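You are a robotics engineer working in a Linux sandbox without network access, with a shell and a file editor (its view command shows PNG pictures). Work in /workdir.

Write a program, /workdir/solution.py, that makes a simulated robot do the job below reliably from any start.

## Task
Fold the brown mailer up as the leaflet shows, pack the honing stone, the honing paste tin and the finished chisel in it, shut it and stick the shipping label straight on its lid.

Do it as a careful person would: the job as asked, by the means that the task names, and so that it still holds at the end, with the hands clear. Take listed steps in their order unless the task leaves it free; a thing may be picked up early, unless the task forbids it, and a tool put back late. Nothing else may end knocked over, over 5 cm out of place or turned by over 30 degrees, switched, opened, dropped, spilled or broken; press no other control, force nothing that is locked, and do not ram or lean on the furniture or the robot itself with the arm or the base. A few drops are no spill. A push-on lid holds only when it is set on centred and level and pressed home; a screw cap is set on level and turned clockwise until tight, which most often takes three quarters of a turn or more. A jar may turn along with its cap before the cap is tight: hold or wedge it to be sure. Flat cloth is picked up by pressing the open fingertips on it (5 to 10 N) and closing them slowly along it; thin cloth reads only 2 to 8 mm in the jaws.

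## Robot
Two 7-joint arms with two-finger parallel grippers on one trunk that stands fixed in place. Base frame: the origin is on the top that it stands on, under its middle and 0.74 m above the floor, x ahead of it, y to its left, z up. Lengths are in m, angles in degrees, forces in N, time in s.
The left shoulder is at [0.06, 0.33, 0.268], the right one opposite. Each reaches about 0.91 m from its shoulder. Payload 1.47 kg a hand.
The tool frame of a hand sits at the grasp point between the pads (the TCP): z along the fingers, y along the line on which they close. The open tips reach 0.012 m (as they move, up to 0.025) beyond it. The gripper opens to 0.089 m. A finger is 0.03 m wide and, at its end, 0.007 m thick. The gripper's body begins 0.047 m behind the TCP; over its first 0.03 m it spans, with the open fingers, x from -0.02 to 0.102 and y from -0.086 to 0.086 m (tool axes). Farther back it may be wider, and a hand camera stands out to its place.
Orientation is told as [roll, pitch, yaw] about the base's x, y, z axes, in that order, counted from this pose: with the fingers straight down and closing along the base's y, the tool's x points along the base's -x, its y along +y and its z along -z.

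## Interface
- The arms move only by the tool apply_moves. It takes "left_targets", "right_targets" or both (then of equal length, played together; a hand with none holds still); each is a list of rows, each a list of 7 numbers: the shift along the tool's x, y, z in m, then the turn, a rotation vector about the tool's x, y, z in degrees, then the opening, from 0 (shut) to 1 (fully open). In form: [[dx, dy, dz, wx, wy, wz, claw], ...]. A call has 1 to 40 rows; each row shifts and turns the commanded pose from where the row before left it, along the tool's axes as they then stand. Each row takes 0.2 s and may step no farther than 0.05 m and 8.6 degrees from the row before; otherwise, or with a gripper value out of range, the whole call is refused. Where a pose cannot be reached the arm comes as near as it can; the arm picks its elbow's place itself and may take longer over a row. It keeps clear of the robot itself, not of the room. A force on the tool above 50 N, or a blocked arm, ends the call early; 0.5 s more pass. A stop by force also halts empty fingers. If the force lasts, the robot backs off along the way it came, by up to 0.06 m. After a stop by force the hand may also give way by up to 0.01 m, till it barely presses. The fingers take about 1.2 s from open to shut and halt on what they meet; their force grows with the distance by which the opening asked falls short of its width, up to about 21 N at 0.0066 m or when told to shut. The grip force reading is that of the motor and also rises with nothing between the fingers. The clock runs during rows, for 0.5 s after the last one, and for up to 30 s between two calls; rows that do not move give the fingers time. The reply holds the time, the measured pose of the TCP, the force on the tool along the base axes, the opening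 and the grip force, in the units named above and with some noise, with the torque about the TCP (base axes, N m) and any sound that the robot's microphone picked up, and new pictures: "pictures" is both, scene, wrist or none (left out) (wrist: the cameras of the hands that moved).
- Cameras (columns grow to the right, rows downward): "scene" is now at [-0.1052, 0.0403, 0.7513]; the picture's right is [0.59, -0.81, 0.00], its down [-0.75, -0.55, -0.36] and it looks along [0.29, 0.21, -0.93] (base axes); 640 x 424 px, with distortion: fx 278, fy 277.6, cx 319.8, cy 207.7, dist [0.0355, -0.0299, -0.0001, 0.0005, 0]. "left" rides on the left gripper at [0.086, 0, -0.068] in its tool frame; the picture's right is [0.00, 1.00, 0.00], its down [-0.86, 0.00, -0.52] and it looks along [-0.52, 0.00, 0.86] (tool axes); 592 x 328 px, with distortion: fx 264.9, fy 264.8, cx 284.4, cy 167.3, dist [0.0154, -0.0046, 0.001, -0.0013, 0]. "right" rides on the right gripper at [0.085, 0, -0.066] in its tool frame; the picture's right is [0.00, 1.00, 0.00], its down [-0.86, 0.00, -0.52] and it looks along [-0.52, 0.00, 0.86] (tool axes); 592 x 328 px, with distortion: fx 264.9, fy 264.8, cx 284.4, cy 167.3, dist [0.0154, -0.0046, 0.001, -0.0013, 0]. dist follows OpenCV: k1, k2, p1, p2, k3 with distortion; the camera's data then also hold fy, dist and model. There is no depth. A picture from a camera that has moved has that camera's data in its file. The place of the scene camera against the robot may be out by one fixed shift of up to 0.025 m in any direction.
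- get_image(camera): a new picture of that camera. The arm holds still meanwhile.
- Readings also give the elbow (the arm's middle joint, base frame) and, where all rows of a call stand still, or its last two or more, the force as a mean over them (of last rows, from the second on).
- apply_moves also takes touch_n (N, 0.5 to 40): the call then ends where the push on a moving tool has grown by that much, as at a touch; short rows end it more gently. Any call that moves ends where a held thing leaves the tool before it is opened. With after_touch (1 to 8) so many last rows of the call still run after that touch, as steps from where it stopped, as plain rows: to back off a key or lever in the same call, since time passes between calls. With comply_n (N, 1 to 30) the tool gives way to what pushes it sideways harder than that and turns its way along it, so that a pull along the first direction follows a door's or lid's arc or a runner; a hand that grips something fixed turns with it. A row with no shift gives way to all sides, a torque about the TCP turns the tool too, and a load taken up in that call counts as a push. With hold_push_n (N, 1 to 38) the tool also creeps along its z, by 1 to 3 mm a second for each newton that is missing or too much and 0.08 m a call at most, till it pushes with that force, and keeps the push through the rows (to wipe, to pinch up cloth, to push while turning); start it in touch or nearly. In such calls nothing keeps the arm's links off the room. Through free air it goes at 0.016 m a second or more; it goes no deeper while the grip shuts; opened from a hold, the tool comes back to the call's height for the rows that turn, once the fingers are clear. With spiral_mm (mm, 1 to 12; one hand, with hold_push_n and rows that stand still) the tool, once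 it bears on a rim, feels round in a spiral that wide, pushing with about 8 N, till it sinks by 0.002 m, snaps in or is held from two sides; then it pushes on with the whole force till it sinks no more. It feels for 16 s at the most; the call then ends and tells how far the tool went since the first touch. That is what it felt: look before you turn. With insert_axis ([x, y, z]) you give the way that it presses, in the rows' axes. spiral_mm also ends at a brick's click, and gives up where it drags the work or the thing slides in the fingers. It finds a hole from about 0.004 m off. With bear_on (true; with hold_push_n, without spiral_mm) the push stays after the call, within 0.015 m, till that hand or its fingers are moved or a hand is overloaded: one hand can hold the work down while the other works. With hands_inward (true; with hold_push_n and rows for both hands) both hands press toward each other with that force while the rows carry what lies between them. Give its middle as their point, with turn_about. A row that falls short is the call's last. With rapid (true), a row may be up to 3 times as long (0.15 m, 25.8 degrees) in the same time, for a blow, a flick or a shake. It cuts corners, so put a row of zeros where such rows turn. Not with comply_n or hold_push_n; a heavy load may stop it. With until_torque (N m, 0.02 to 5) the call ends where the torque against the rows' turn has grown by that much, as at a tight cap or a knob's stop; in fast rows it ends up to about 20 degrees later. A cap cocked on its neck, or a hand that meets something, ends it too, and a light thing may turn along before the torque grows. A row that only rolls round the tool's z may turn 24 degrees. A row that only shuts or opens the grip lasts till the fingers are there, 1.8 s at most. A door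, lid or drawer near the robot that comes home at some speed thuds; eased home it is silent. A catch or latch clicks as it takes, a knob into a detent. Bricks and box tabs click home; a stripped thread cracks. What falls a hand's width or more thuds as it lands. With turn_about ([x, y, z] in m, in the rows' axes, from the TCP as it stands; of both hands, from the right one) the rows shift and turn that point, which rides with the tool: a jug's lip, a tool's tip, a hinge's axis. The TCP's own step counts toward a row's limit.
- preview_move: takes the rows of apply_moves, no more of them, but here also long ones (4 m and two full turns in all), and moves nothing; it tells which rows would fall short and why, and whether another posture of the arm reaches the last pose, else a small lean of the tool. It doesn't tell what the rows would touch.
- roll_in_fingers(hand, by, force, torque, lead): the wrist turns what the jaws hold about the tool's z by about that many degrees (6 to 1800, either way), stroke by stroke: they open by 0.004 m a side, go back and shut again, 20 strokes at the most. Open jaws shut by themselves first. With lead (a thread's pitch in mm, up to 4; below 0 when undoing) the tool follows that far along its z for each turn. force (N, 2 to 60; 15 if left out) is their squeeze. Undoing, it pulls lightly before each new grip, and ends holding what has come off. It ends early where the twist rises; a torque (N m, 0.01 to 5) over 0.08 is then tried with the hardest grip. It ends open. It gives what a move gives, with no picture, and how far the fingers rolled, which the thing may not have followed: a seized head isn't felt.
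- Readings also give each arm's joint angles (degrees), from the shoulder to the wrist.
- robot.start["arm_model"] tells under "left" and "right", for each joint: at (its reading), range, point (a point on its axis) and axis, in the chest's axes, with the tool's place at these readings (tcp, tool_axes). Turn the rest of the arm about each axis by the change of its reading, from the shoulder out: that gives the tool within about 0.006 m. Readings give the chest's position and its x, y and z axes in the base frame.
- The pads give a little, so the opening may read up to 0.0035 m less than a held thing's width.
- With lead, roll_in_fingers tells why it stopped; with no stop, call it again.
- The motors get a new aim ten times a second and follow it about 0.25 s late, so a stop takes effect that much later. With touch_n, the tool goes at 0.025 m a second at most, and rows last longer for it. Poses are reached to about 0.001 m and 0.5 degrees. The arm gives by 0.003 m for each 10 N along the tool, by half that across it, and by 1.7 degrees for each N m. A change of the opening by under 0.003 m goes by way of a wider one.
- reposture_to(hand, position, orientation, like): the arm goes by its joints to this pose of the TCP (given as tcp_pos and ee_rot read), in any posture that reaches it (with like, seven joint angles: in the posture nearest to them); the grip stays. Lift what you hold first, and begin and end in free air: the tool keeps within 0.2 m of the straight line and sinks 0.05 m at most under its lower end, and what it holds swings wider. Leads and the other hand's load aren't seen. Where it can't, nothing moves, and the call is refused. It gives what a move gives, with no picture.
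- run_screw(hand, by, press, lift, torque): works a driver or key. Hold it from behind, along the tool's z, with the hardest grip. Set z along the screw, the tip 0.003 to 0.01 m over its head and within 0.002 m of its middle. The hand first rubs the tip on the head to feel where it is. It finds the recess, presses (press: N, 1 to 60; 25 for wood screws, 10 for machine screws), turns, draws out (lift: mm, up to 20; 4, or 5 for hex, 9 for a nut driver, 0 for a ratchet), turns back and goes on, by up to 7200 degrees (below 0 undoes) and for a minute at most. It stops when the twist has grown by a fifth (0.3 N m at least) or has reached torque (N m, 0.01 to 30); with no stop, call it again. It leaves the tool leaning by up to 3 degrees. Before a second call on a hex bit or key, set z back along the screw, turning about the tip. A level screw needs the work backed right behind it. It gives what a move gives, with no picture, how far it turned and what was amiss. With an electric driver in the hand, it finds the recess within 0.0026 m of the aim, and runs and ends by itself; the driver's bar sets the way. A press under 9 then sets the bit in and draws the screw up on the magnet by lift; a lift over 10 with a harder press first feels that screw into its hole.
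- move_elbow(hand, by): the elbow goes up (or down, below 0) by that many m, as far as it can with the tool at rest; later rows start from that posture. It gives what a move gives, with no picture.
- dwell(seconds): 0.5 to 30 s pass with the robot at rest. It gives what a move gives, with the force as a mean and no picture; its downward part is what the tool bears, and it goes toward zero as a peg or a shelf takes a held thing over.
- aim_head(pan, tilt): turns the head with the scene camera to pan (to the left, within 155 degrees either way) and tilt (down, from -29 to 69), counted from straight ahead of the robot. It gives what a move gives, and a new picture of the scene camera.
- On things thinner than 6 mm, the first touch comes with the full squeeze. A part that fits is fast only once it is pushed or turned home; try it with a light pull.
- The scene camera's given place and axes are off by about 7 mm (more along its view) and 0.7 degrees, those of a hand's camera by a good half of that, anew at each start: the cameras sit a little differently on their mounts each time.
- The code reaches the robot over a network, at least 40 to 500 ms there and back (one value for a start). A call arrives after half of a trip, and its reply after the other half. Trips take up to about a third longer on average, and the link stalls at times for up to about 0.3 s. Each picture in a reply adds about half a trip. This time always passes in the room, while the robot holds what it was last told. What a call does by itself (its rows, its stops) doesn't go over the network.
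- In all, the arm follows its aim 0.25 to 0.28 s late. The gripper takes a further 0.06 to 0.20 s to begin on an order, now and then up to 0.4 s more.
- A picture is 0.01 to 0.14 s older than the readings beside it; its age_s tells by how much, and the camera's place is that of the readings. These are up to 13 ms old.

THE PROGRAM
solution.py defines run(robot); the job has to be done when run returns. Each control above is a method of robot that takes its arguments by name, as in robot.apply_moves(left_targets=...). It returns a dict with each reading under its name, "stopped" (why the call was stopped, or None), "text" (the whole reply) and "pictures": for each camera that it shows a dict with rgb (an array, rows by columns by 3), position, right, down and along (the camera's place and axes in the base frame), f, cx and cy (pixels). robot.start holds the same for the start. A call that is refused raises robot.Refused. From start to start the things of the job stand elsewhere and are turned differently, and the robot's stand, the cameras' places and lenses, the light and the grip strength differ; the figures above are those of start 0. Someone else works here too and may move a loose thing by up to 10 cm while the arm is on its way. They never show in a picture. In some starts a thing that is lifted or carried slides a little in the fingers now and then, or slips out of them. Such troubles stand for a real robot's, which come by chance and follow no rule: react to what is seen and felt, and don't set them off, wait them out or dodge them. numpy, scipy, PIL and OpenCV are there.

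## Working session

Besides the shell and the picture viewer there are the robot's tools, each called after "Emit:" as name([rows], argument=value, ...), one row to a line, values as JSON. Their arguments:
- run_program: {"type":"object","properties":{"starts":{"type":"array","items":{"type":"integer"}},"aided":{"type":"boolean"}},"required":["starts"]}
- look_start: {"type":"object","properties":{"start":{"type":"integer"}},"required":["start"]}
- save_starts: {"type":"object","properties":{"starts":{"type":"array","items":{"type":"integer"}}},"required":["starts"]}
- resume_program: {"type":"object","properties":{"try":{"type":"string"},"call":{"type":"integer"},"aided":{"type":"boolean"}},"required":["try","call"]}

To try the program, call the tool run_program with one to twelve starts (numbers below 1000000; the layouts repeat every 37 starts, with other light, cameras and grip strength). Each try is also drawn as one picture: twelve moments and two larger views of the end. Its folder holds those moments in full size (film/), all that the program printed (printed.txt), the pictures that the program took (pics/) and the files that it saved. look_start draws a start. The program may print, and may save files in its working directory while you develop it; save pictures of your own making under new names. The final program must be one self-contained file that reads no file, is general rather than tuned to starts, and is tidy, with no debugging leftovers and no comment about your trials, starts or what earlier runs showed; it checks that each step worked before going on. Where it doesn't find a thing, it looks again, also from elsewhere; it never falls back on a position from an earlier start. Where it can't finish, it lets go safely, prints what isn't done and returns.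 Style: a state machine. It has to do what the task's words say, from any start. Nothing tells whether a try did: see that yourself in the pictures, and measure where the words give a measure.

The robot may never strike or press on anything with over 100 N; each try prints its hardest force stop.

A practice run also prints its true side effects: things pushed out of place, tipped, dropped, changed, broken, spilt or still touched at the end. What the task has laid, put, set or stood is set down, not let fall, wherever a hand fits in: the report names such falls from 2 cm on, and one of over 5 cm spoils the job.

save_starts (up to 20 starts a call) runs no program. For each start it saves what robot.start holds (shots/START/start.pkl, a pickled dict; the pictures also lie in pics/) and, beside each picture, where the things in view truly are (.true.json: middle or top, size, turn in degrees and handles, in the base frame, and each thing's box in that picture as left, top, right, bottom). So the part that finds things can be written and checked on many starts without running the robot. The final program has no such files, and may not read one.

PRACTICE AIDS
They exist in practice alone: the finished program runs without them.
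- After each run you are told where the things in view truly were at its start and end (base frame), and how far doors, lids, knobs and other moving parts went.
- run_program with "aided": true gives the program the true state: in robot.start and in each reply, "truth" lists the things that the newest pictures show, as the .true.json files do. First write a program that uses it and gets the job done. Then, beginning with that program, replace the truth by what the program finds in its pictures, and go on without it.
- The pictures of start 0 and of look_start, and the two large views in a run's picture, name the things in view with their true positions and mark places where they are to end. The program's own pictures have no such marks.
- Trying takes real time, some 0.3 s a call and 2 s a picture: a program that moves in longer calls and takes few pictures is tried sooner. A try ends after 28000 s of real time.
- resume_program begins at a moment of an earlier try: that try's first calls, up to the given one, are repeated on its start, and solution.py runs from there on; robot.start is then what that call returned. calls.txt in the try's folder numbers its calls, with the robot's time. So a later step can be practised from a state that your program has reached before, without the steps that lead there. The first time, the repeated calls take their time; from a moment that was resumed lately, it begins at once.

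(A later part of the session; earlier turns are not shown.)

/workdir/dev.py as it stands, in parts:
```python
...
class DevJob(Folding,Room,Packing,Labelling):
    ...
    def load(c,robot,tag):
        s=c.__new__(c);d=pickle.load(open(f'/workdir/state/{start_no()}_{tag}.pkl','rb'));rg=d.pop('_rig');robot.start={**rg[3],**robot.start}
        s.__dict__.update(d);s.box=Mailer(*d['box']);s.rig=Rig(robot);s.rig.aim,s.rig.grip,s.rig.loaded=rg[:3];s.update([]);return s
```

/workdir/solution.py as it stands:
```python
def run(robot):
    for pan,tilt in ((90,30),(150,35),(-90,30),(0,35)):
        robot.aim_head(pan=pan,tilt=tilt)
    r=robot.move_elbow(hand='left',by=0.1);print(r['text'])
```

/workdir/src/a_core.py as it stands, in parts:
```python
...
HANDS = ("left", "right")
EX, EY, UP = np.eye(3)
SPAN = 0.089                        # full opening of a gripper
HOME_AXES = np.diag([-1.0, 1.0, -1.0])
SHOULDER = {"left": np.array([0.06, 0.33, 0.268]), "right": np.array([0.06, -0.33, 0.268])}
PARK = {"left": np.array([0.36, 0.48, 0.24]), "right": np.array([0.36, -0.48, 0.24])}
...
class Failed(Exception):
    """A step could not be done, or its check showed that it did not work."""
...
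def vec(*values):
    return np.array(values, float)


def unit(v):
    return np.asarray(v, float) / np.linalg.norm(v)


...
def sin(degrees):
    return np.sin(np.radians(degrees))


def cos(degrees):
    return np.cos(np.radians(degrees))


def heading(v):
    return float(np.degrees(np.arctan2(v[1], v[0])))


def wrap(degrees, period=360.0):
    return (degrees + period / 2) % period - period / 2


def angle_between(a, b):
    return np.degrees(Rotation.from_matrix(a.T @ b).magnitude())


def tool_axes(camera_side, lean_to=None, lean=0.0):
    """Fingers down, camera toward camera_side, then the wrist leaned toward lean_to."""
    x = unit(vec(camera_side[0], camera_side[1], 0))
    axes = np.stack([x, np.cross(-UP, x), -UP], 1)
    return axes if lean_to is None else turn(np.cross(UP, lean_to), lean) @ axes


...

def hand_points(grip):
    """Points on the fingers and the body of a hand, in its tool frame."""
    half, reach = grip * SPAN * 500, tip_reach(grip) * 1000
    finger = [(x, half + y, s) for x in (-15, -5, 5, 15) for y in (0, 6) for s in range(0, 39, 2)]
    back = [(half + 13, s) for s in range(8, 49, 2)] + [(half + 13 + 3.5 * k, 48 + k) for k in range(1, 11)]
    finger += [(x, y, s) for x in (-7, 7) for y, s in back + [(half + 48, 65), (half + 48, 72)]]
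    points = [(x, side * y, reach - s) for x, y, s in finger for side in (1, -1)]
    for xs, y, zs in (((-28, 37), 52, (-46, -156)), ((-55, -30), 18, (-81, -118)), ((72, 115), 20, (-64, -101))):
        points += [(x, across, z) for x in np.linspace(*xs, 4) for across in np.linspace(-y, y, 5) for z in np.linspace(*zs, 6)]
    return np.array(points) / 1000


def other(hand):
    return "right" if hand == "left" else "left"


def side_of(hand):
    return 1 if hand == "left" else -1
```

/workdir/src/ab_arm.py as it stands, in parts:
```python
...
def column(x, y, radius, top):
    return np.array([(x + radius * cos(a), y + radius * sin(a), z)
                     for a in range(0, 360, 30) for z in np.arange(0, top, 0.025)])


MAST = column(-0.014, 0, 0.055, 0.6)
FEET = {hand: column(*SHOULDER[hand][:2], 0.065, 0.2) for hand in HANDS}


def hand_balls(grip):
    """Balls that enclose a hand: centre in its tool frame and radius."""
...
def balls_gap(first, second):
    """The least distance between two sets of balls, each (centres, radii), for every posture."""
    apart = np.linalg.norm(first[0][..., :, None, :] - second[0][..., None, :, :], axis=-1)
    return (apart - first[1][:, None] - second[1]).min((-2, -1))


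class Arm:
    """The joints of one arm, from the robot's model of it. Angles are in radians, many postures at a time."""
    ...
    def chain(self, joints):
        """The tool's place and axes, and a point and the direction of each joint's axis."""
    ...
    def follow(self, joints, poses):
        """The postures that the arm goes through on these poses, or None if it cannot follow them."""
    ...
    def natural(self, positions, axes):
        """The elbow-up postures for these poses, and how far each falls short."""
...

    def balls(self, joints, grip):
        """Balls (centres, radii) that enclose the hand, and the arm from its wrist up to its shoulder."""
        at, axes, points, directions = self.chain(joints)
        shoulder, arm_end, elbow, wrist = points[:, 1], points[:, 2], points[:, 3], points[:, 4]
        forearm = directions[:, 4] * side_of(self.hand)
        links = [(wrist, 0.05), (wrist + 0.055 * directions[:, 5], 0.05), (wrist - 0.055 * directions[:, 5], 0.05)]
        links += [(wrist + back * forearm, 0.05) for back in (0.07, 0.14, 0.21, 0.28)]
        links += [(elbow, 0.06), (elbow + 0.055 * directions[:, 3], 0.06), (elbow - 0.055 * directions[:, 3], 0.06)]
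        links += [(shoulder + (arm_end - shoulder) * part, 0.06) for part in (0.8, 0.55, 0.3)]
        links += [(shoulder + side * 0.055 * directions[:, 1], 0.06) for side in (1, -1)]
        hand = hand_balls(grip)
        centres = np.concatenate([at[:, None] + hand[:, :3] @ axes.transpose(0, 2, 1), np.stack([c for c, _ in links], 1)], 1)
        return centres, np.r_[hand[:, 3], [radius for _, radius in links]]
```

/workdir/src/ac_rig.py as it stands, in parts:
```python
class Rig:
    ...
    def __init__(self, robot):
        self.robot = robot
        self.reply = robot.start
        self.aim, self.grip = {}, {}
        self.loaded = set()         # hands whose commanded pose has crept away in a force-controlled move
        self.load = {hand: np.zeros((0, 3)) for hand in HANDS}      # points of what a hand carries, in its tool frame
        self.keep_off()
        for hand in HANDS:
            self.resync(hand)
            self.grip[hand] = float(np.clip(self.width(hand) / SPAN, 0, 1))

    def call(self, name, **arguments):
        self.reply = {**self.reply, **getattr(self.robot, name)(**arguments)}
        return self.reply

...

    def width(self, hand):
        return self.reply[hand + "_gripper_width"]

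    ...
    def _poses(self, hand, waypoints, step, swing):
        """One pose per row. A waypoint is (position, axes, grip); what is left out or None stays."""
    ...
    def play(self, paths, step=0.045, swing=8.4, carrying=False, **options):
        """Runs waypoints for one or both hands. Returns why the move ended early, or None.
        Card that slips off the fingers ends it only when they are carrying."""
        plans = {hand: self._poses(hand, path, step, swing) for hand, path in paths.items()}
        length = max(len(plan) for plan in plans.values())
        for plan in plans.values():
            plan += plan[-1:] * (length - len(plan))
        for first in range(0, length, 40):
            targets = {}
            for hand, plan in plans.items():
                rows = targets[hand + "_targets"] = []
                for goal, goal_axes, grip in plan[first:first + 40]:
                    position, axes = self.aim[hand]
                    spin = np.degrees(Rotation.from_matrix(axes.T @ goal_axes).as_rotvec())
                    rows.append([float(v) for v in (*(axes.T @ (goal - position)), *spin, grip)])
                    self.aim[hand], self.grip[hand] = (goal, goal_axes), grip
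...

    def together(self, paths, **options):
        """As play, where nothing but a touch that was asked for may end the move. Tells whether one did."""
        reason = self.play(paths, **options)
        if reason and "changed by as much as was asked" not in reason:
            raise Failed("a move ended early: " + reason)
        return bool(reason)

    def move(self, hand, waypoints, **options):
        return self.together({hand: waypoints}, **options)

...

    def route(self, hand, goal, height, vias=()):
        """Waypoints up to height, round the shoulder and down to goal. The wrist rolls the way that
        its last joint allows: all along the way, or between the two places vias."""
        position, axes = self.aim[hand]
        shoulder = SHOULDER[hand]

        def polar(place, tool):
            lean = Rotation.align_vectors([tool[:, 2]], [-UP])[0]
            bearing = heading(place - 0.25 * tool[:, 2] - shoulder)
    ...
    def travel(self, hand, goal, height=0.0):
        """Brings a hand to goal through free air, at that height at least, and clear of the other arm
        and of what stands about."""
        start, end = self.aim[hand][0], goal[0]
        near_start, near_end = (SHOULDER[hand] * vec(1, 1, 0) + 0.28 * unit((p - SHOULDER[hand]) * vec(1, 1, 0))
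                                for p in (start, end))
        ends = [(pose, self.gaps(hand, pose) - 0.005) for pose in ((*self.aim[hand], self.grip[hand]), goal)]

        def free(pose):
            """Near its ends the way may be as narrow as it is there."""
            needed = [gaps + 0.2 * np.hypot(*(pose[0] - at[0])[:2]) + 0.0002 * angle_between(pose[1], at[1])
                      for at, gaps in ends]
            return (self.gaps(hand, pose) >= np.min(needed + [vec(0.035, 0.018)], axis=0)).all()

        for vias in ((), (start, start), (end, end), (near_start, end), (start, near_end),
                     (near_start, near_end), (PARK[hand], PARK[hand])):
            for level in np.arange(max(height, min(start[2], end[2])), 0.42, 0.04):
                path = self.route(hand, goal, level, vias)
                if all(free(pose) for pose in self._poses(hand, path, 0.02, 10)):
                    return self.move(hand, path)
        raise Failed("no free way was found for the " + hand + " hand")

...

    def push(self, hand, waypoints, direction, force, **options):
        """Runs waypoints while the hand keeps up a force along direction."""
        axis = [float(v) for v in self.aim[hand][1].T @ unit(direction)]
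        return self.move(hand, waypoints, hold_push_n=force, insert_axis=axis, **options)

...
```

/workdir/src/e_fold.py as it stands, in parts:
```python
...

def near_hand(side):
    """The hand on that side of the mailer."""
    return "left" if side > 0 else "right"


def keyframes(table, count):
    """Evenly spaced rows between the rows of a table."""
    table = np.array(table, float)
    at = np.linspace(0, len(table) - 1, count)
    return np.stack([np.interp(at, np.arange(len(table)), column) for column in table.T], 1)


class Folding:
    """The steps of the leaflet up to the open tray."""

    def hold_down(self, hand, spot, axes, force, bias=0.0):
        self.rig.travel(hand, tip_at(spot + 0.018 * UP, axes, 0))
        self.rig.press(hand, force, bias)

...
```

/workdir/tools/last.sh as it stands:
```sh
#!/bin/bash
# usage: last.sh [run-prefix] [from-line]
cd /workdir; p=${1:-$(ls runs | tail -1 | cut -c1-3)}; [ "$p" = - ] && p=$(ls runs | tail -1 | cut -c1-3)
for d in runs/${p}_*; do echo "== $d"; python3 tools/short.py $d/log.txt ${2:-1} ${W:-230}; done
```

View /workdir/v/a.png

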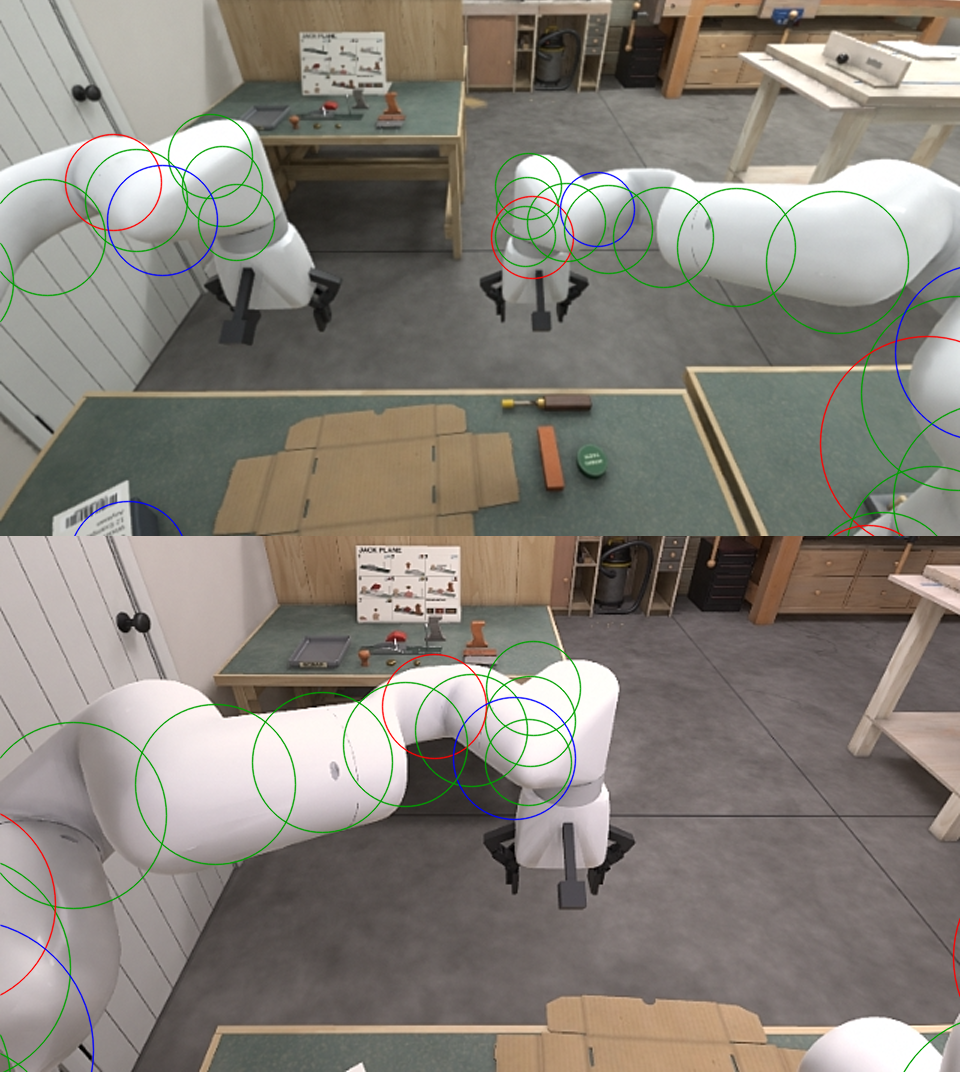

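```bash
cd /workdir; W=170 tools/last.sh 036 | head -36 | grep -v "pic $"; W=170 tools/last.sh 040 | head -80 | grep "{" 
```

```text
== runs/036_start33
#1 6s travel<park:288 l[359.8 479.3 240.4] w88.8 box(321 116 2 0 0) 
#2 9s travel<hold_down:21 r[302.3 107.2 41.8] w0.1 
#3 10s press<hold_down:22 r[302.5 106.7 29.1] row 4 (right hand): touch
#4 12s push<press:300 r[303.8 108.1 28.4] F-5,-7,25 
#5 13s push<press:304 r[303.8 107.9 28.5] F-7,-2.1,27 
#6 14s push<press:304 
#7 17s travel<pry:31 l[466.4 141.6 38.6] w0.0 
#8 19s pry:32<raise_front_wall:60 l[466.7 141.5 24.4] row 5 (left hand): touch
#9 21s pry:37<raise_front_wall:60 l[460.8 142 25.4] row 6 (left hand): touch
#10 22s pry:37<raise_front_wall:60 l[460.8 142 25] row 4 (left hand): touch
#11 24s push<pry:43 l[460.7 142.1 26.1] F7,0.5,-0.4 
#12 25s push<pry:43 l[460.3 142.4 26.5] F12,-0.3,-0.4 {front=2} 
#13 27s push<pry:45 l[443.6 142.8 67.3] F9,2.4,2.5 r[303 107.7 28.7] F-5,-0.2,25 {front=42} 
#14 28s pry:47<raise_front_wall:60 l[463.9 142.3 62.3] {front=16} 
#16 32s travel<raise_front_wall:68 l[449.7 175 32.7] w28.7 
#17 34s raise_front_wall:69 l[438.2 176.7 32.5] 
#18 36s raise_front_wall:70 l[397.5 177 56.9] F4.9,-0.1,1.0 w29.4 {front=61} 
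#19 37s raise_front_wall:72 l[405.3 177.4 52.1] F1.9,0.0,-0.5 w17.9 {front=58} 
#20 38s set_grip<raise_front_wall:73 l[406 177.1 52] F3.2,0.1,-0.1 w3.1 {front=64} 
#21 40s lift_off<raise_front_wall:76 r[302.3 84.2 135.6] box(319 117 2 0 0) 
room 0.05920726543630486 [0.35 0.117 0. ] 10 -1
#22 43s slide:107<raise_front_wall:78 l[422.5 190.8 53.1] F1.6,0.7,1.7 box(348 117 2 10 0) 
#24 49s travel<raise_front_wall:80 r[217.8 19.1 29.4] F2.2,0.9,13 
#25 53s raise_front_wall:86 l[276.7 164.9 184.8] F3.9,-1.3,4.9 w3.5 r[215.6 18.1 29.5] F-0.8,-1.3,13 {front=11 lid=5 back=80} box(289 107 68 11 85) 
#27 55s raise_front_wall:88 l[379.2 182.2 138.2] F0.7,-2.2,0.1 w3.0 {front=38 lid=3 back=38} box(332 113 44 10 40) 
#28 57s lift_off<raise_front_wall:89 r[221.7 -24.6 222.8] 
#29 59s raise_front_wall:90 l[423.9 189.7 51.3] F-1.4,0.8,6 {front=64 back=31} box(349 116 2 10 0) 
#31 62s raise_front_wall:92 l[428.3 190.6 49.9] {front=59} 
#32 63s set_grip<raise_front_wall:93 l[428 190.7 50] w27.1 {front=47} 
#33 64s lift_off<raise_front_wall:94 l[452.8 194.9 91.6] 
#1 67s travel<hold_down:21 r[393.2 -79.1 35] w0.0 {front=47 back=31} box(348 117 2 10 0) 
#6 77s travel<raise_back_wall:139 l[490.2 50.2 46.3] w0.0 {lid=3} 
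#7 81s raise_back_wall:140 l[391.6 32.7 67.1] F7,3.7,4.9 r[391.9 -78.6 23.7] F-1.5,-0.6,18 {-front ear=-3 front=138 +front ear=-3} box(341 116 2 12 0) 
#9 82s push<crease:132 l[387.8 32.2 62.6] F10,4.8,11 {-front ear=-13 front=144 +front ear=-13} 
#10 84s push<crease:132 l[382.7 31 58.5] F10,6,20 r[391.4 -78.9 23.7] F-3.6,-1.3,18 {-front ear=-24 front=148 +front ear=-24} box(337 115 2 13 0) 
#11 85s push<crease:132 l[379.7 30.5 54.9] F15,4.4,22 {-front ear=-37 front=152 +front ear=-37} 
#12 86s push<crease:132 l[369.2 29.2 47.9] F10,-0.9,23 r[390.3 -78.9 23.9] F-6,-1.8,19 {-front ear=-64 front=160 +front ear=-64} box(327 112 2 15 0) 
#13 0s look<raise_back_wall:142 pic {-front ear=-67 +front ear=-67}
#14 90s raise_back_wall:143 l[435.5 48 94] {-front ear=-34 front=90 +front ear=-34} 
#17 97s raise_back_wall:148 l[264.8 -41.7 171.4] {-lid wing=3 lid=9 back=75} 
#19 100s raise_back_wall:148 l[356 -4.3 140.5] {lid=10 back=114} 
#21 102s raise_back_wall:148 l[330 20.7 78.9] F-0.4,-0.7,1.9 {-lid wing=1 lid=7 back=131} 
#23 103s raise_back_wall:150 l[329.9 22.4 66.2] F-1.5,-2.1,9 {-back ear=-4 back=139} 
#25 108s raise_back_wall:152 l[225.5 -53.4 156.4] {lid=5 back=70} 
#32 123s set_grip<take_front_wall:168 r[397.4 89.4 48.7] w2.8 {back=68} 
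#34 127s carry:179 r[444.2 50.4 48.8] F0.8,-0.4,4.1 {back=65} box(389 100 2 -10 0) 
#37 136s fold_ears:202 l[350.3 180.2 54.6] r[443.5 50.3 48.1] F-0.9,-0.6,3.2 w3.3 {+back ear=164 back=55} 
#39 138s fold_ears:204 l[377.7 216.5 64] r[443.8 49.8 47.9] F0.6,-0.4,7 w2.4 {+back ear=103} 
#40 140s lift_off<fold_ears:205 l[384.8 242.1 121.3] r[443.7 49.9 47.9] F0.2,-1.1,3.5 {+back ear=87} 
#43 149s fold_ears:202 l[439.6 166.5 50.4] r[444 49.4 47.7] F0.7,0.5,6 w3.1 {+front ear=169} 
#45 151s fold_ears:204 l[430.6 210.1 51] {+front ear=100} 
#46 153s lift_off<fold_ears:205 l[435.2 225.2 115.2] r[443.7 50.1 47.7] F-0.7,-1.9,6 {+front ear=89} 
#59 176s travel<fold_ears:201 r[314.5 -124.2 66.1] w0.0 {back=57} 
#60 182s fold_ears:202 r[345.9 18.2 54.4] {-back ear=171 back=53} 
#62 184s fold_ears:204 r[371 -19.1 67.9] {-back ear=104} 
#63 185s lift_off<fold_ears:205 r[379.6 -45.9 126] {-back ear=91} 
#66 193s fold_ears:202 r[440.5 31.1 51.2] {-front ear=167} 
#68 196s fold_ears:204 r[431.4 -12.6 51.4] {-front ear=99} 
#69 197s lift_off<fold_ears:205 r[434.3 -26.4 115.4] {-front ear=88} 
```

```bash
cd /workdir; W=190 tools/last.sh 045 | grep "{\|click"; W=190 tools/last.sh 050 | grep "{\|click" | head -30;  W=190 tools/last.sh 053 | grep -v "pic $"; cat runs/045_start33/solution.py | tail -22; tail -15 runs/050_start33/solution.py
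```

```text
#1 203s travel<take_back_ear:234 l[296.6 205.2 119.3] w28.9 {+back ear=87 -front ear=88 lid=4 +front ear=89 back=55 -back ear=90} box(361 101 2 0 0) 
#3 206s set_grip<take_back_ear:236 l[311.7 204.8 61.7] w3.0 {+back ear=90} 
#4 208s take_back_ear:239 l[338.5 204.3 47.5] {back=85 front=88} box(357 98 2 -1 0) 
#7 212s fold_side:250 l[339.6 212.6 47.7] {+back ear=88 +outer=9} box(356 99 19 -3 9) 
#10 216s fold_side:253 l[339 205.5 47.5] r[365.3 -145.8 40.2] {-inner=6 -wall top=7 -outer=13} box(355 98 3 -3 0) 
#12 218s fold_side:255 r[367.3 -96.7 106] {-outer=50} 
#14 220s fold_side:257 r[369.2 -29.1 125.1] F0.0,-1.5,0.6 w27.1 {-outer=90 -front ear=90} box(357 99 2 -2 0) 
#16 223s fold_side:260 r[369.5 0.4 76.3] F-0.8,0.1,2.7 w64.4 {-wall top=70 +back ear=90 -inner=12} box(360 100 2 0 0) 
#18 225s fold_side:260 r[368.7 7.6 53.3] F0.8,0.5,2.3 w51.5 {-wall top=96 -inner=28} 
#20 228s fold_side:260 l[339.6 205 47.2] F0.1,-2.6,-0.3 r[368.9 5.1 38.8] F0.1,1.3,1.8 w33.6 {-inner=58} 
#22 230s fold_side:265 r[368.8 -5.9 38.9] F-0.8,2.6,6 w9.1 {-inner=109 -wall top=71} 
#24 232s set_grip:232 l[339.6 205.1 47.4] F0.5,-1.6,-0.4 w28.8 {+back ear=88} 
#28 238s bend_lid_back:279 l[335.3 126.5 240.4] F-1.3,-0.6,-0.3 r[368.4 -6.8 38.8] F1.8,1.9,3.9 {tuck flap=-2 back=83 lid=-14} box(358 98 2 -1 0) 
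#35 247s fold_side:253 l[377.4 341.4 38.6] r[369 -6.6 38.8] F-1.2,-1.4,6 {+inner=6 +wall top=7 +outer=12} box(360 99 3 -1 1) 
#37 249s fold_side:255 l[378.2 293.6 105.6] F-0.2,1.3,0.1 {-inner=107 -wall top=73 +outer=49} 
#39 251s fold_side:257 l[376.5 226 123.7] F1.0,1.8,0.0 w26.3 {+outer=90 +back ear=90} 
#41 254s fold_side:260 l[375.3 196.7 76] w63.6 r[369.3 -6.9 38.7] F0.3,-0.9,6 {+inner=12} 
#42 0s look<fold_side:261 pic {+wall top=70}
#43 257s fold_side:260 l[375.5 188 52.7] F-0.6,2.0,2.2 w50.0 {+inner=36 +wall top=89} 
#45 260s fold_side:260 l[375.5 191.4 38.2] w32.7 r[369.2 -7.1 38.7] F0.3,0.3,2.5 {+inner=62 +wall top=93} row 8 (left hand): the held thing left the tool
#47 0s look<fold_side:261 pic {back=85}
#48 263s fold_side:265 l[375 202.7 39.4] F0.2,1.3,8 w9.1 {+inner=109} 
#49 0s look<fold_side:266 pic {+wall top=71}
#50 265s set_grip:232 l[375.1 202.1 39.3] F0.4,-0.2,-1.3 w26.4 {+inner=104 +wall top=75} 
#53 267s set_grip:232 r[369.3 -7.2 38.8] w26.4 {-inner=105} 
#1 265s set_grip<seat_side:286 l[374.2 203.9 37.7] w26.5 r[368 -6.4 38.7] F-0.5,0.1,5.0 w8.9 {-inner=107 -outer=90 +inner=104 +outer=90 +front ear=90 -front ear=90 -wall top=73 +wall top=76 
#3 268s press<seat_side:288 l[374.5 206.5 90.8] {+wall top=81 +inner=98} heard: click,click | row 5 (left hand): touch
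#4 269s push<press:312 l[375.5 205.6 90] F-9,1.4,22 {+wall top=84 +inner=96} 
#7 272s set_grip:233 r[368.1 -6.7 38.8] w26.2 {-inner=105} 
#9 277s travel<fold_wing:302 r[263 -47.2 214.6] F-0.3,1.4,-0.7 w48.5 {lid=-14} 
#10 278s fold_wing:303 r[272 -36.5 162.4] {-wall top=75} 
#11 280s set_grip<fold_wing:304 r[271.9 -36.1 161.9] w2.8 {lid=-5} 
#12 284s fold_wing:307 r[321.6 25 164.6] F1.0,-2.6,1.5 {-lid wing=125 lid=4} 
#15 288s set_grip<fold_wing:310 r[326.1 -12.5 164] w26.8 {lid=-2} 
#17 0s look<fold_wing:312 pic {-lid wing=64}
#19 297s pinch_wing:331 l[375.5 206.6 90.1] F-1.2,1.7,21 r[285.8 17.4 155.5] w17.4 {-lid wing=160} 
#20 0s look<pinch_wing:332 pic {-inner=104}
#21 301s pinch_wing:333 l[375.6 206.1 90.1] F-0.4,0.7,22 r[280.8 -69.5 154.1] w47.6 {lid=-6} 
#22 0s look<pinch_wing:334 pic {-lid wing=87}
#24 307s press<hold_down:22 r[368.6 -11.2 90.6] {-wall top=81 -inner=98} heard: click,click | row 6 (right hand): touch
#25 308s push<press:312 r[369 -9.8 89.9] F-7,-9,22 {-wall top=84 -inner=96 -front ear=91} 
#26 309s push<press:316 r[368.7 -11.3 90] F-0.2,0.7,19 {-front ear=90} 
#31 317s set_grip<fold_wing:304 l[285.4 236.4 159.6] F1.6,-0.2,0.6 w2.7 {lid=-1} 
#32 321s fold_wing:307 l[326.1 172.8 161] F1.3,-3.2,-2.4 w3.2 {+lid wing=125 lid=4} 
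#35 325s set_grip<fold_wing:310 l[330.9 210.7 160.4] w26.8 {lid=-2} 
#37 0s look<fold_wing:312 pic {+lid wing=64}
#39 334s pinch_wing:331 l[289.6 182.7 152] w17.1 r[368.8 -11.9 89.7] F0.2,-1.5,21 {+lid wing=160} box(359 99 5 -1 2) 
#41 337s pinch_wing:333 l[286.5 271.9 152] w46.9 r[368.9 -11.2 90] F-1.1,0.2,22 {lid=-6} box(359 99 2 -1 0) 
#42 0s look<pinch_wing:334 pic {+lid wing=86}
#45 343s set_grip<fold_tuck:347 l[264.7 131.1 228.3] F1.5,-0.4,0.6 w2.9 {tuck flap=5} 
#46 347s fold_tuck:350 l[229 131.6 165.9] F-4.3,4.1,9 {tuck flap=102 lid=-48} 
#48 349s fold_tuck:352 l[268.9 129.7 216] F1.4,-2.4,-0.7 {tuck flap=52 lid=-16} 
#73 0s look<lay_in:50 pic {-back ear=90}
#116 437s travel<shut:76 r[206.1 81.2 225.5] w41.8 {+back ear=90} 
#117 439s shut:78 r[304.2 78.3 224.2] {tuck flap=62 lid=9} 
== runs/053_start33
#1 442s travel<shut:83 r[249 -125.4 142.6] w61.9 {-lid wing=87 -back ear=90 -wall top=84 -outer=90 -inner=95 -front ear=90 lid=-17 tuck flap=52 back=84 front=88} box(359 98 2 -1 0) 
#2 443s travel<shut:83 r[248.3 -124.2 101.8] 
#3 447s travel<shut:84 l[209.1 110.4 224] w41.9 {+lid wing=86} 
#4 450s shut:85 l[374.1 109 182.1] F0.6,1.7,2.7 {tuck flap=77 lid=38 +wall top=85 back=86} 
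#6 452s shut:87 r[253.1 76.1 63.5] {+back ear=90} 
#7 453s shut:88 r[275.3 75.1 60.9] F-3.2,-0.5,2.2 w62.4 
#9 455s shut:92 l[397.7 109.2 146.5] F2.9,1.6,3.1 w42.4 {tuck flap=89 lid=54 +lid wing=88} box(361 99 2 0 0) 
#11 457s shut:92 l[405.6 109.1 122.6] F3.3,0.8,2.4 {tuck flap=99 lid=64} 
#13 459s shut:94 l[410.5 108.5 100.2] F1.3,0.8,4.0 r[276.7 74.6 60.9] F-2.6,-0.8,0.8 {lid=76 +front ear=90} 
#15 461s shut:99 l[419.5 108.8 93.1] F-0.7,-1.1,2.7 w58.0 {lid=83 -lid wing=89} 
#17 463s shut:101 l[420.3 109.1 75.7] F-2.0,2.3,12 w59.2 {lid=95 +inner=94} 
#19 464s shut:103 l[418.8 108.9 130.8] w57.4 
#21 465s shut:105 r[263.4 74 61] 
#22 466s lift_off<shut:106 r[246.2 57 138.3] {+outer=90} 
SAVED shut at call 295
42.108617067337036
import sys; sys.path.insert(0,'/workdir')
from dev import *
def run(robot):
    log();j=DevJob.load(Spy(robot),'ears-1');j.n0=108;t0=time.time()
    try:
        j.take_back_ear(1)
        j.fold_side(-1);j.save('side')
        j.rig.set_grip('left',0.33);j.lift_off('left',0.07);j.look()
        j.bend_lid_back(1)
        j.fold_side(1);j.save('side2')
        for h in HANDS: j.rig.set_grip(h,0.3);j.look();j.lift_off(h,0.08)
        j.look()
    except Failed as e: print('FAILED',e)
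    print(time.time()-t0)
        j.fold_wing(-1);j.pinch_wing(-1)
        j.hold_down('right',j.box.at(0.014,-EAR,0.066),tool_axes(j.box.x,-j.box.y,10),22);j.look()
        j.lift_off('left',0.05)
        j.fold_wing(1);j.pinch_wing(1)
        j.fold_tuck(1)
        j.lift_off('right',0.05);j.look();j.save('tuck')
        j.rig.park('left')
        for n in (STONE,TIN,CHISEL):
            j.look()
            j.lay_in('right',n,j.pick('right',n))
            if n==TIN: j.push_stone_back('right')
        j.save('packed')
        j.shut(-1);j.save('shut')
    except Failed as e: print('FAILED',e)
    print(time.time()-t0)
```

```bash
cd /workdir; mkdir -p v/old && cp src/*.py dev.py v/old/ && python3 - <<'E'
s=open('/workdir/src/ab_arm.py').read()
s=s.replace('''MAST = column(-0.014, 0, 0.055, 0.6)
FEET = {hand: column(*SHOULDER[hand][:2], 0.065, 0.2) for hand in HANDS}
''','''TRUNK = np.vstack([column(-0.014, 0, 0.055, 0.6)] + [column(*SHOULDER[hand][:2], 0.063, 0.33) for hand in HANDS])
LEAFLET = np.array([(-0.04 - 0.4 * z, y, z) for y in np.arange(-0.5, 0.51, 0.04) for z in np.arange(0, 0.3, 0.04)])
BACK_PANEL = -0.21                  # no part of an arm goes farther back than this
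HAND_BALLS, UPPER_ARM_BALLS = 16, 6
''')
i=s.index('        forearm = directions[:, 4]');j=s.index('        hand = hand_balls(grip)')
s=s[:i]+'''        forearm, aside = side_of(self.hand) * directions[:, 4], side_of(self.hand) * directions[:, 5]
        links = [(wrist, 0.05), (wrist + 0.05 * aside, 0.042), (wrist + 0.05 * aside + 0.07 * forearm, 0.035)]
        links += [(wrist + back * forearm, 0.05) for back in (0.14, 0.21, 0.27, 0.33)]
        links += [(elbow + side * 0.045 * directions[:, 3], 0.06) for side in (1, -1)]
        links += [(shoulder + (arm_end - shoulder) * part, 0.06) for part in (0.8, 0.55, 0.3)]
        links += [(shoulder + side * 0.055 * directions[:, 1], 0.06) for side in (1, -1)]
        links += [(shoulder + (arm_end - shoulder) * 0.25 - side_of(self.hand) * 0.07 * directions[:, 1], 0.05)]
'''+s[j:]
s=s.replace('''    def balls(self, joints, grip):
        """Balls (centres, radii) that enclose the hand, and the arm from its wrist up to its shoulder."""''','''    def balls(self, joints, grip):
        """Balls (centres, radii) that enclose the hand, then the arm from its wrist up to its shoulder."""''')
s+='''
    def ease(self, joints, balls):
        """How far postures are from the back panel and the table, from folding up the arm and from its stops."""
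        centres, radii = balls[0][:, HAND_BALLS:], balls[1][HAND_BALLS:]
        stops = np.minimum(joints - self.limits[:, 0], self.limits[:, 1] - joints).min(1)
        return np.min([(centres[..., 0] - radii).min(1) - BACK_PANEL, (centres[..., 2] - radii).min(1) - 0.04,
                       np.linalg.norm(centres[:, 0] - SHOULDER[self.hand], axis=1) - 0.19, 0.25 * stops - 0.01], axis=0)
'''
open('/workdir/src/ab_arm.py','w').write(s)

s=open('/workdir/src/ac_rig.py').read()
s=s.replace('''        self.aim, self.grip = {}, {}
''','''        self.arms = {hand: Arm(hand, robot.start) for hand in HANDS}
        self.aim, self.grip = {}, {}
''')
s=s.replace('''    def width(self, hand):''','''    def joints(self, hand):
        return np.radians(self.reply[hand + "_joint angles"])

    def balls(self, hand):
        return self.arms[hand].balls(self.joints(hand)[None], self.width(hand) / SPAN)

    def width(self, hand):''')
s=s.replace('''        length = max(len(plan) for plan in plans.values())
''','''        length = max(len(plan) for plan in plans.values())
        for hand, plan in plans.items():
            self.check(hand, plan)
''')
s=s.replace('''    def together(self, paths''','''    def check(self, hand, poses):
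        """Refuses poses on which the arm would come to harm."""
        postures = self.arms[hand].follow(self.joints(hand), poses)
        if postures is None:
            raise Failed("a pose is out of the " + hand + " arm's reach")
        gaps = self.gaps(hand, postures, poses[-1][2])[:, ::2]
        if (gaps.min(0) < np.minimum(gaps[0] - 0.004, (-0.012, -0.02))).any():
            raise Failed("the " + hand + " arm has no room for a move")

    def together(self, paths''')
i=s.index('    def route(self');j=s.index('    def push(self')
s=s[:i]+'''    def route(self, hand, goal, height, vias, unwind):
        """Waypoints up to height, round the shoulder and down to goal. The wrist rolls all along the way, or
        between the two places vias; unwind takes it the other way round."""
        position, axes = self.aim[hand]
        shoulder = SHOULDER[hand]

        def polar(place, tool):
            lean = Rotation.align_vectors([tool[:, 2]], [-UP])[0]
            bearing = heading(place - 0.25 * tool[:, 2] - shoulder)
            roll = wrap(bearing - heading(lean.inv().apply(tool[:, 0])))
            return vec(np.hypot(*(place - shoulder)[:2]), heading(place - shoulder), max(place[2], height),
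                       *lean.as_rotvec(), bearing, roll)

        def pose(radius, azimuth, z, lean_x, lean_y, lean_z, bearing, roll):
            place = vec(shoulder[0] + radius * cos(azimuth), shoulder[1] + radius * sin(azimuth), z)
            upright = tool_axes((cos(bearing - roll), sin(bearing - roll)))
            return place, Rotation.from_rotvec((lean_x, lean_y, lean_z)).as_matrix() @ upright

        stops = [polar(position, axes), polar(*goal[:2])]
        joint = -side_of(hand) * np.degrees(self.joints(hand)[6])
        stops[0][7] = joint + wrap(stops[0][7] - joint)
        stops[1][7] -= 360 * unwind * np.sign(stops[1][7])
        if abs(stops[1][7]) > 240:
            return None
        stops[1:1] = [np.r_[polar(via, HOME_AXES)[:7], stop[7]] for via, stop in zip(vias, stops)]
        path = [(*pose(*stops[0]), self.grip[hand])] if position[2] < height - 0.002 else []
        for first, last in zip(stops, stops[1:]):
            (p, a), (q, b) = pose(*first), pose(*last)
            roll = abs(last[7] - first[7] - last[6] + first[6]) + np.degrees(np.linalg.norm((last - first)[3:6])) / 2
            rows = int(np.ceil(max(np.linalg.norm(q - p) / 0.042, roll / 8, angle_between(a, b) / 8, 1)))
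            path += [(*pose(*(first + (last - first) * part / rows)), goal[2]) for part in range(1, rows + 1)]
        return self._poses(hand, path + [goal], 0.045, 8.4)

    def is_free(self, hand, poses):
        """Whether the arm can take these poses with room to spare. Near its ends the way may be as narrow as there."""
        postures = self.arms[hand].follow(self.joints(hand), poses)
        if postures is None:
            return False
        postures = keyframes(postures, 2 * len(postures) - 1)
        gaps = np.minimum(*(self.gaps(hand, postures, grip) for grip in (self.grip[hand], poses[-1][2])))
        places, axes = self.arms[hand].chain(postures)[:2]
        needed = np.tile((0.035, 0.018, 0.0), (len(gaps), 1))
        for end in (0, -1):
            away = 0.2 * np.linalg.norm((places - places[end])[:, :2], axis=1) + 0.008 * np.linalg.norm(axes - axes[end], axis=(1, 2))
            needed = np.minimum(needed, gaps[end] - 0.005 + away[:, None])
        return (gaps >= needed).all() and gaps[-1, 0] > -0.01 and gaps[-1, 2] > -0.01

    def travel(self, hand, goal, height=0.0):
        """Brings a hand to goal through free air, at that height at least, and clear of the other arm
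        and of what stands about."""
        start, end = self.aim[hand][0], goal[0]
        near_start, near_end = (SHOULDER[hand] * vec(1, 1, 0) + 0.36 * unit((p - SHOULDER[hand]) * vec(1, 1, 0))
                                for p in (start, end))
        for _ in range(2):
            for vias in ((), (start, start), (end, end), (near_start, end), (start, near_end),
                         (near_start, near_end), (PARK[hand], PARK[hand])):
                for level in np.arange(max(height, min(start[2], end[2], 0.3)), 0.4, 0.045):
                    for unwind in (False, True):
                        poses = self.route(hand, goal, level, vias, unwind)
                        if poses and self.is_free(hand, poses):
                            self.move(hand, poses)
                            return self.lift_elbow(hand)
            if not self.lift_elbow(hand):
                break
        raise Failed("no free way was found for the " + hand + " hand")

    def lift_elbow(self, hand):
        """Brings up an elbow that has sunk to one side. Tells whether it did."""
        arm, (position, axes) = self.arms[hand], self.pose(hand)
        postures = np.vstack([self.joints(hand), arm.natural(position[None], axes[None])[0]])
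        sunk = np.diff(arm.chain(postures)[2][:, 3, 2])[0]
        gaps = self.gaps(hand, postures, self.grip[hand])
        if sunk < 0.025 or (gaps[1] < np.minimum(gaps[0], 0.02) - 0.002).any():
            return False
        self.call("move_elbow", hand=hand, by=float(sunk))
        return True

    def gaps(self, hand, postures, grip):
        """For each posture: how far the arm is from the other one and from what stands about, and its ease."""
        arm = self.arms[hand]
        centres, radii = balls = arm.balls(postures, grip)
        places, axes = arm.chain(postures)[:2]
        centres = np.concatenate([places[:, None] + self.load[hand] @ axes.transpose(0, 2, 1), centres], 1)
        radii = np.r_[np.full(len(self.load[hand]), 0.015), radii]
        about = self.obstacles.query(centres[:, :-UPPER_ARM_BALLS])[0] - radii[:-UPPER_ARM_BALLS]
        return np.stack([balls_gap((centres, radii), self.balls(other(hand))), about.min(1), arm.ease(postures, balls)], 1)

    def keep_off(self, *point_sets):
        self.obstacles = spatial.cKDTree(np.vstack([TRUNK, LEAFLET, *point_sets]))

'''+s[j:]
open('/workdir/src/ac_rig.py','w').write(s)
s=open('/workdir/src/a_core.py').read()
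s=s.replace('''def tool_axes(''','''def keyframes(table, count):
    """Evenly spaced rows between the rows of a table."""
    table = np.array(table, float)
    at = np.linspace(0, len(table) - 1, count)
    return np.stack([np.interp(at, np.arange(len(table)), column) for column in table.T], 1)


def level(degrees):
    """The level direction with that heading."""
    return vec(cos(degrees), sin(degrees), 0)


def tool_axes(''')
s=s.replace('''def hand_points(grip):''','''def backed(waypoint, by):
    """That waypoint, drawn back along the fingers."""
    return waypoint[0] - by * waypoint[1][:, 2], *waypoint[1:]


def turned(waypoint, pivot, rotation):
    return pivot + rotation @ (waypoint[0] - pivot), rotation @ waypoint[1], *waypoint[2:]


def view(target, bearing, distance, slant):
    """The waypoint at which a hand's camera looks at target from that bearing, slant degrees off the vertical."""
    axes = tool_axes(level(bearing), level(bearing), slant - 31)
    eye = target + distance * (sin(slant) * level(bearing) + cos(slant) * UP)
    return eye - axes @ vec(0.086, 0, -0.068), axes, 1.0


def hand_points(grip):''')
s+='''

def near_hand(side):
    """The hand on that side of the mailer."""
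    return "left" if side > 0 else "right"
'''
open('/workdir/src/a_core.py','w').write(s)
E
sed -i 's/for level in np.arange(max(height/for top in np.arange(max(height/; s/self.route(hand, goal, level, vias, unwind)/self.route(hand, goal, top, vias, unwind)/' src/ac_rig.py; grep -n "level" src/ac_rig.py src/e_fold.py | head
```

```text
src/e_fold.py:36:            level = rig.aim[hand][0] + (floor + 0.0004 - before[2]) * UP
src/e_fold.py:37:            felt = rig.move(hand, [(level,), (level - 0.009 * outward,)], touch_n=2.5, step=0.002)
```

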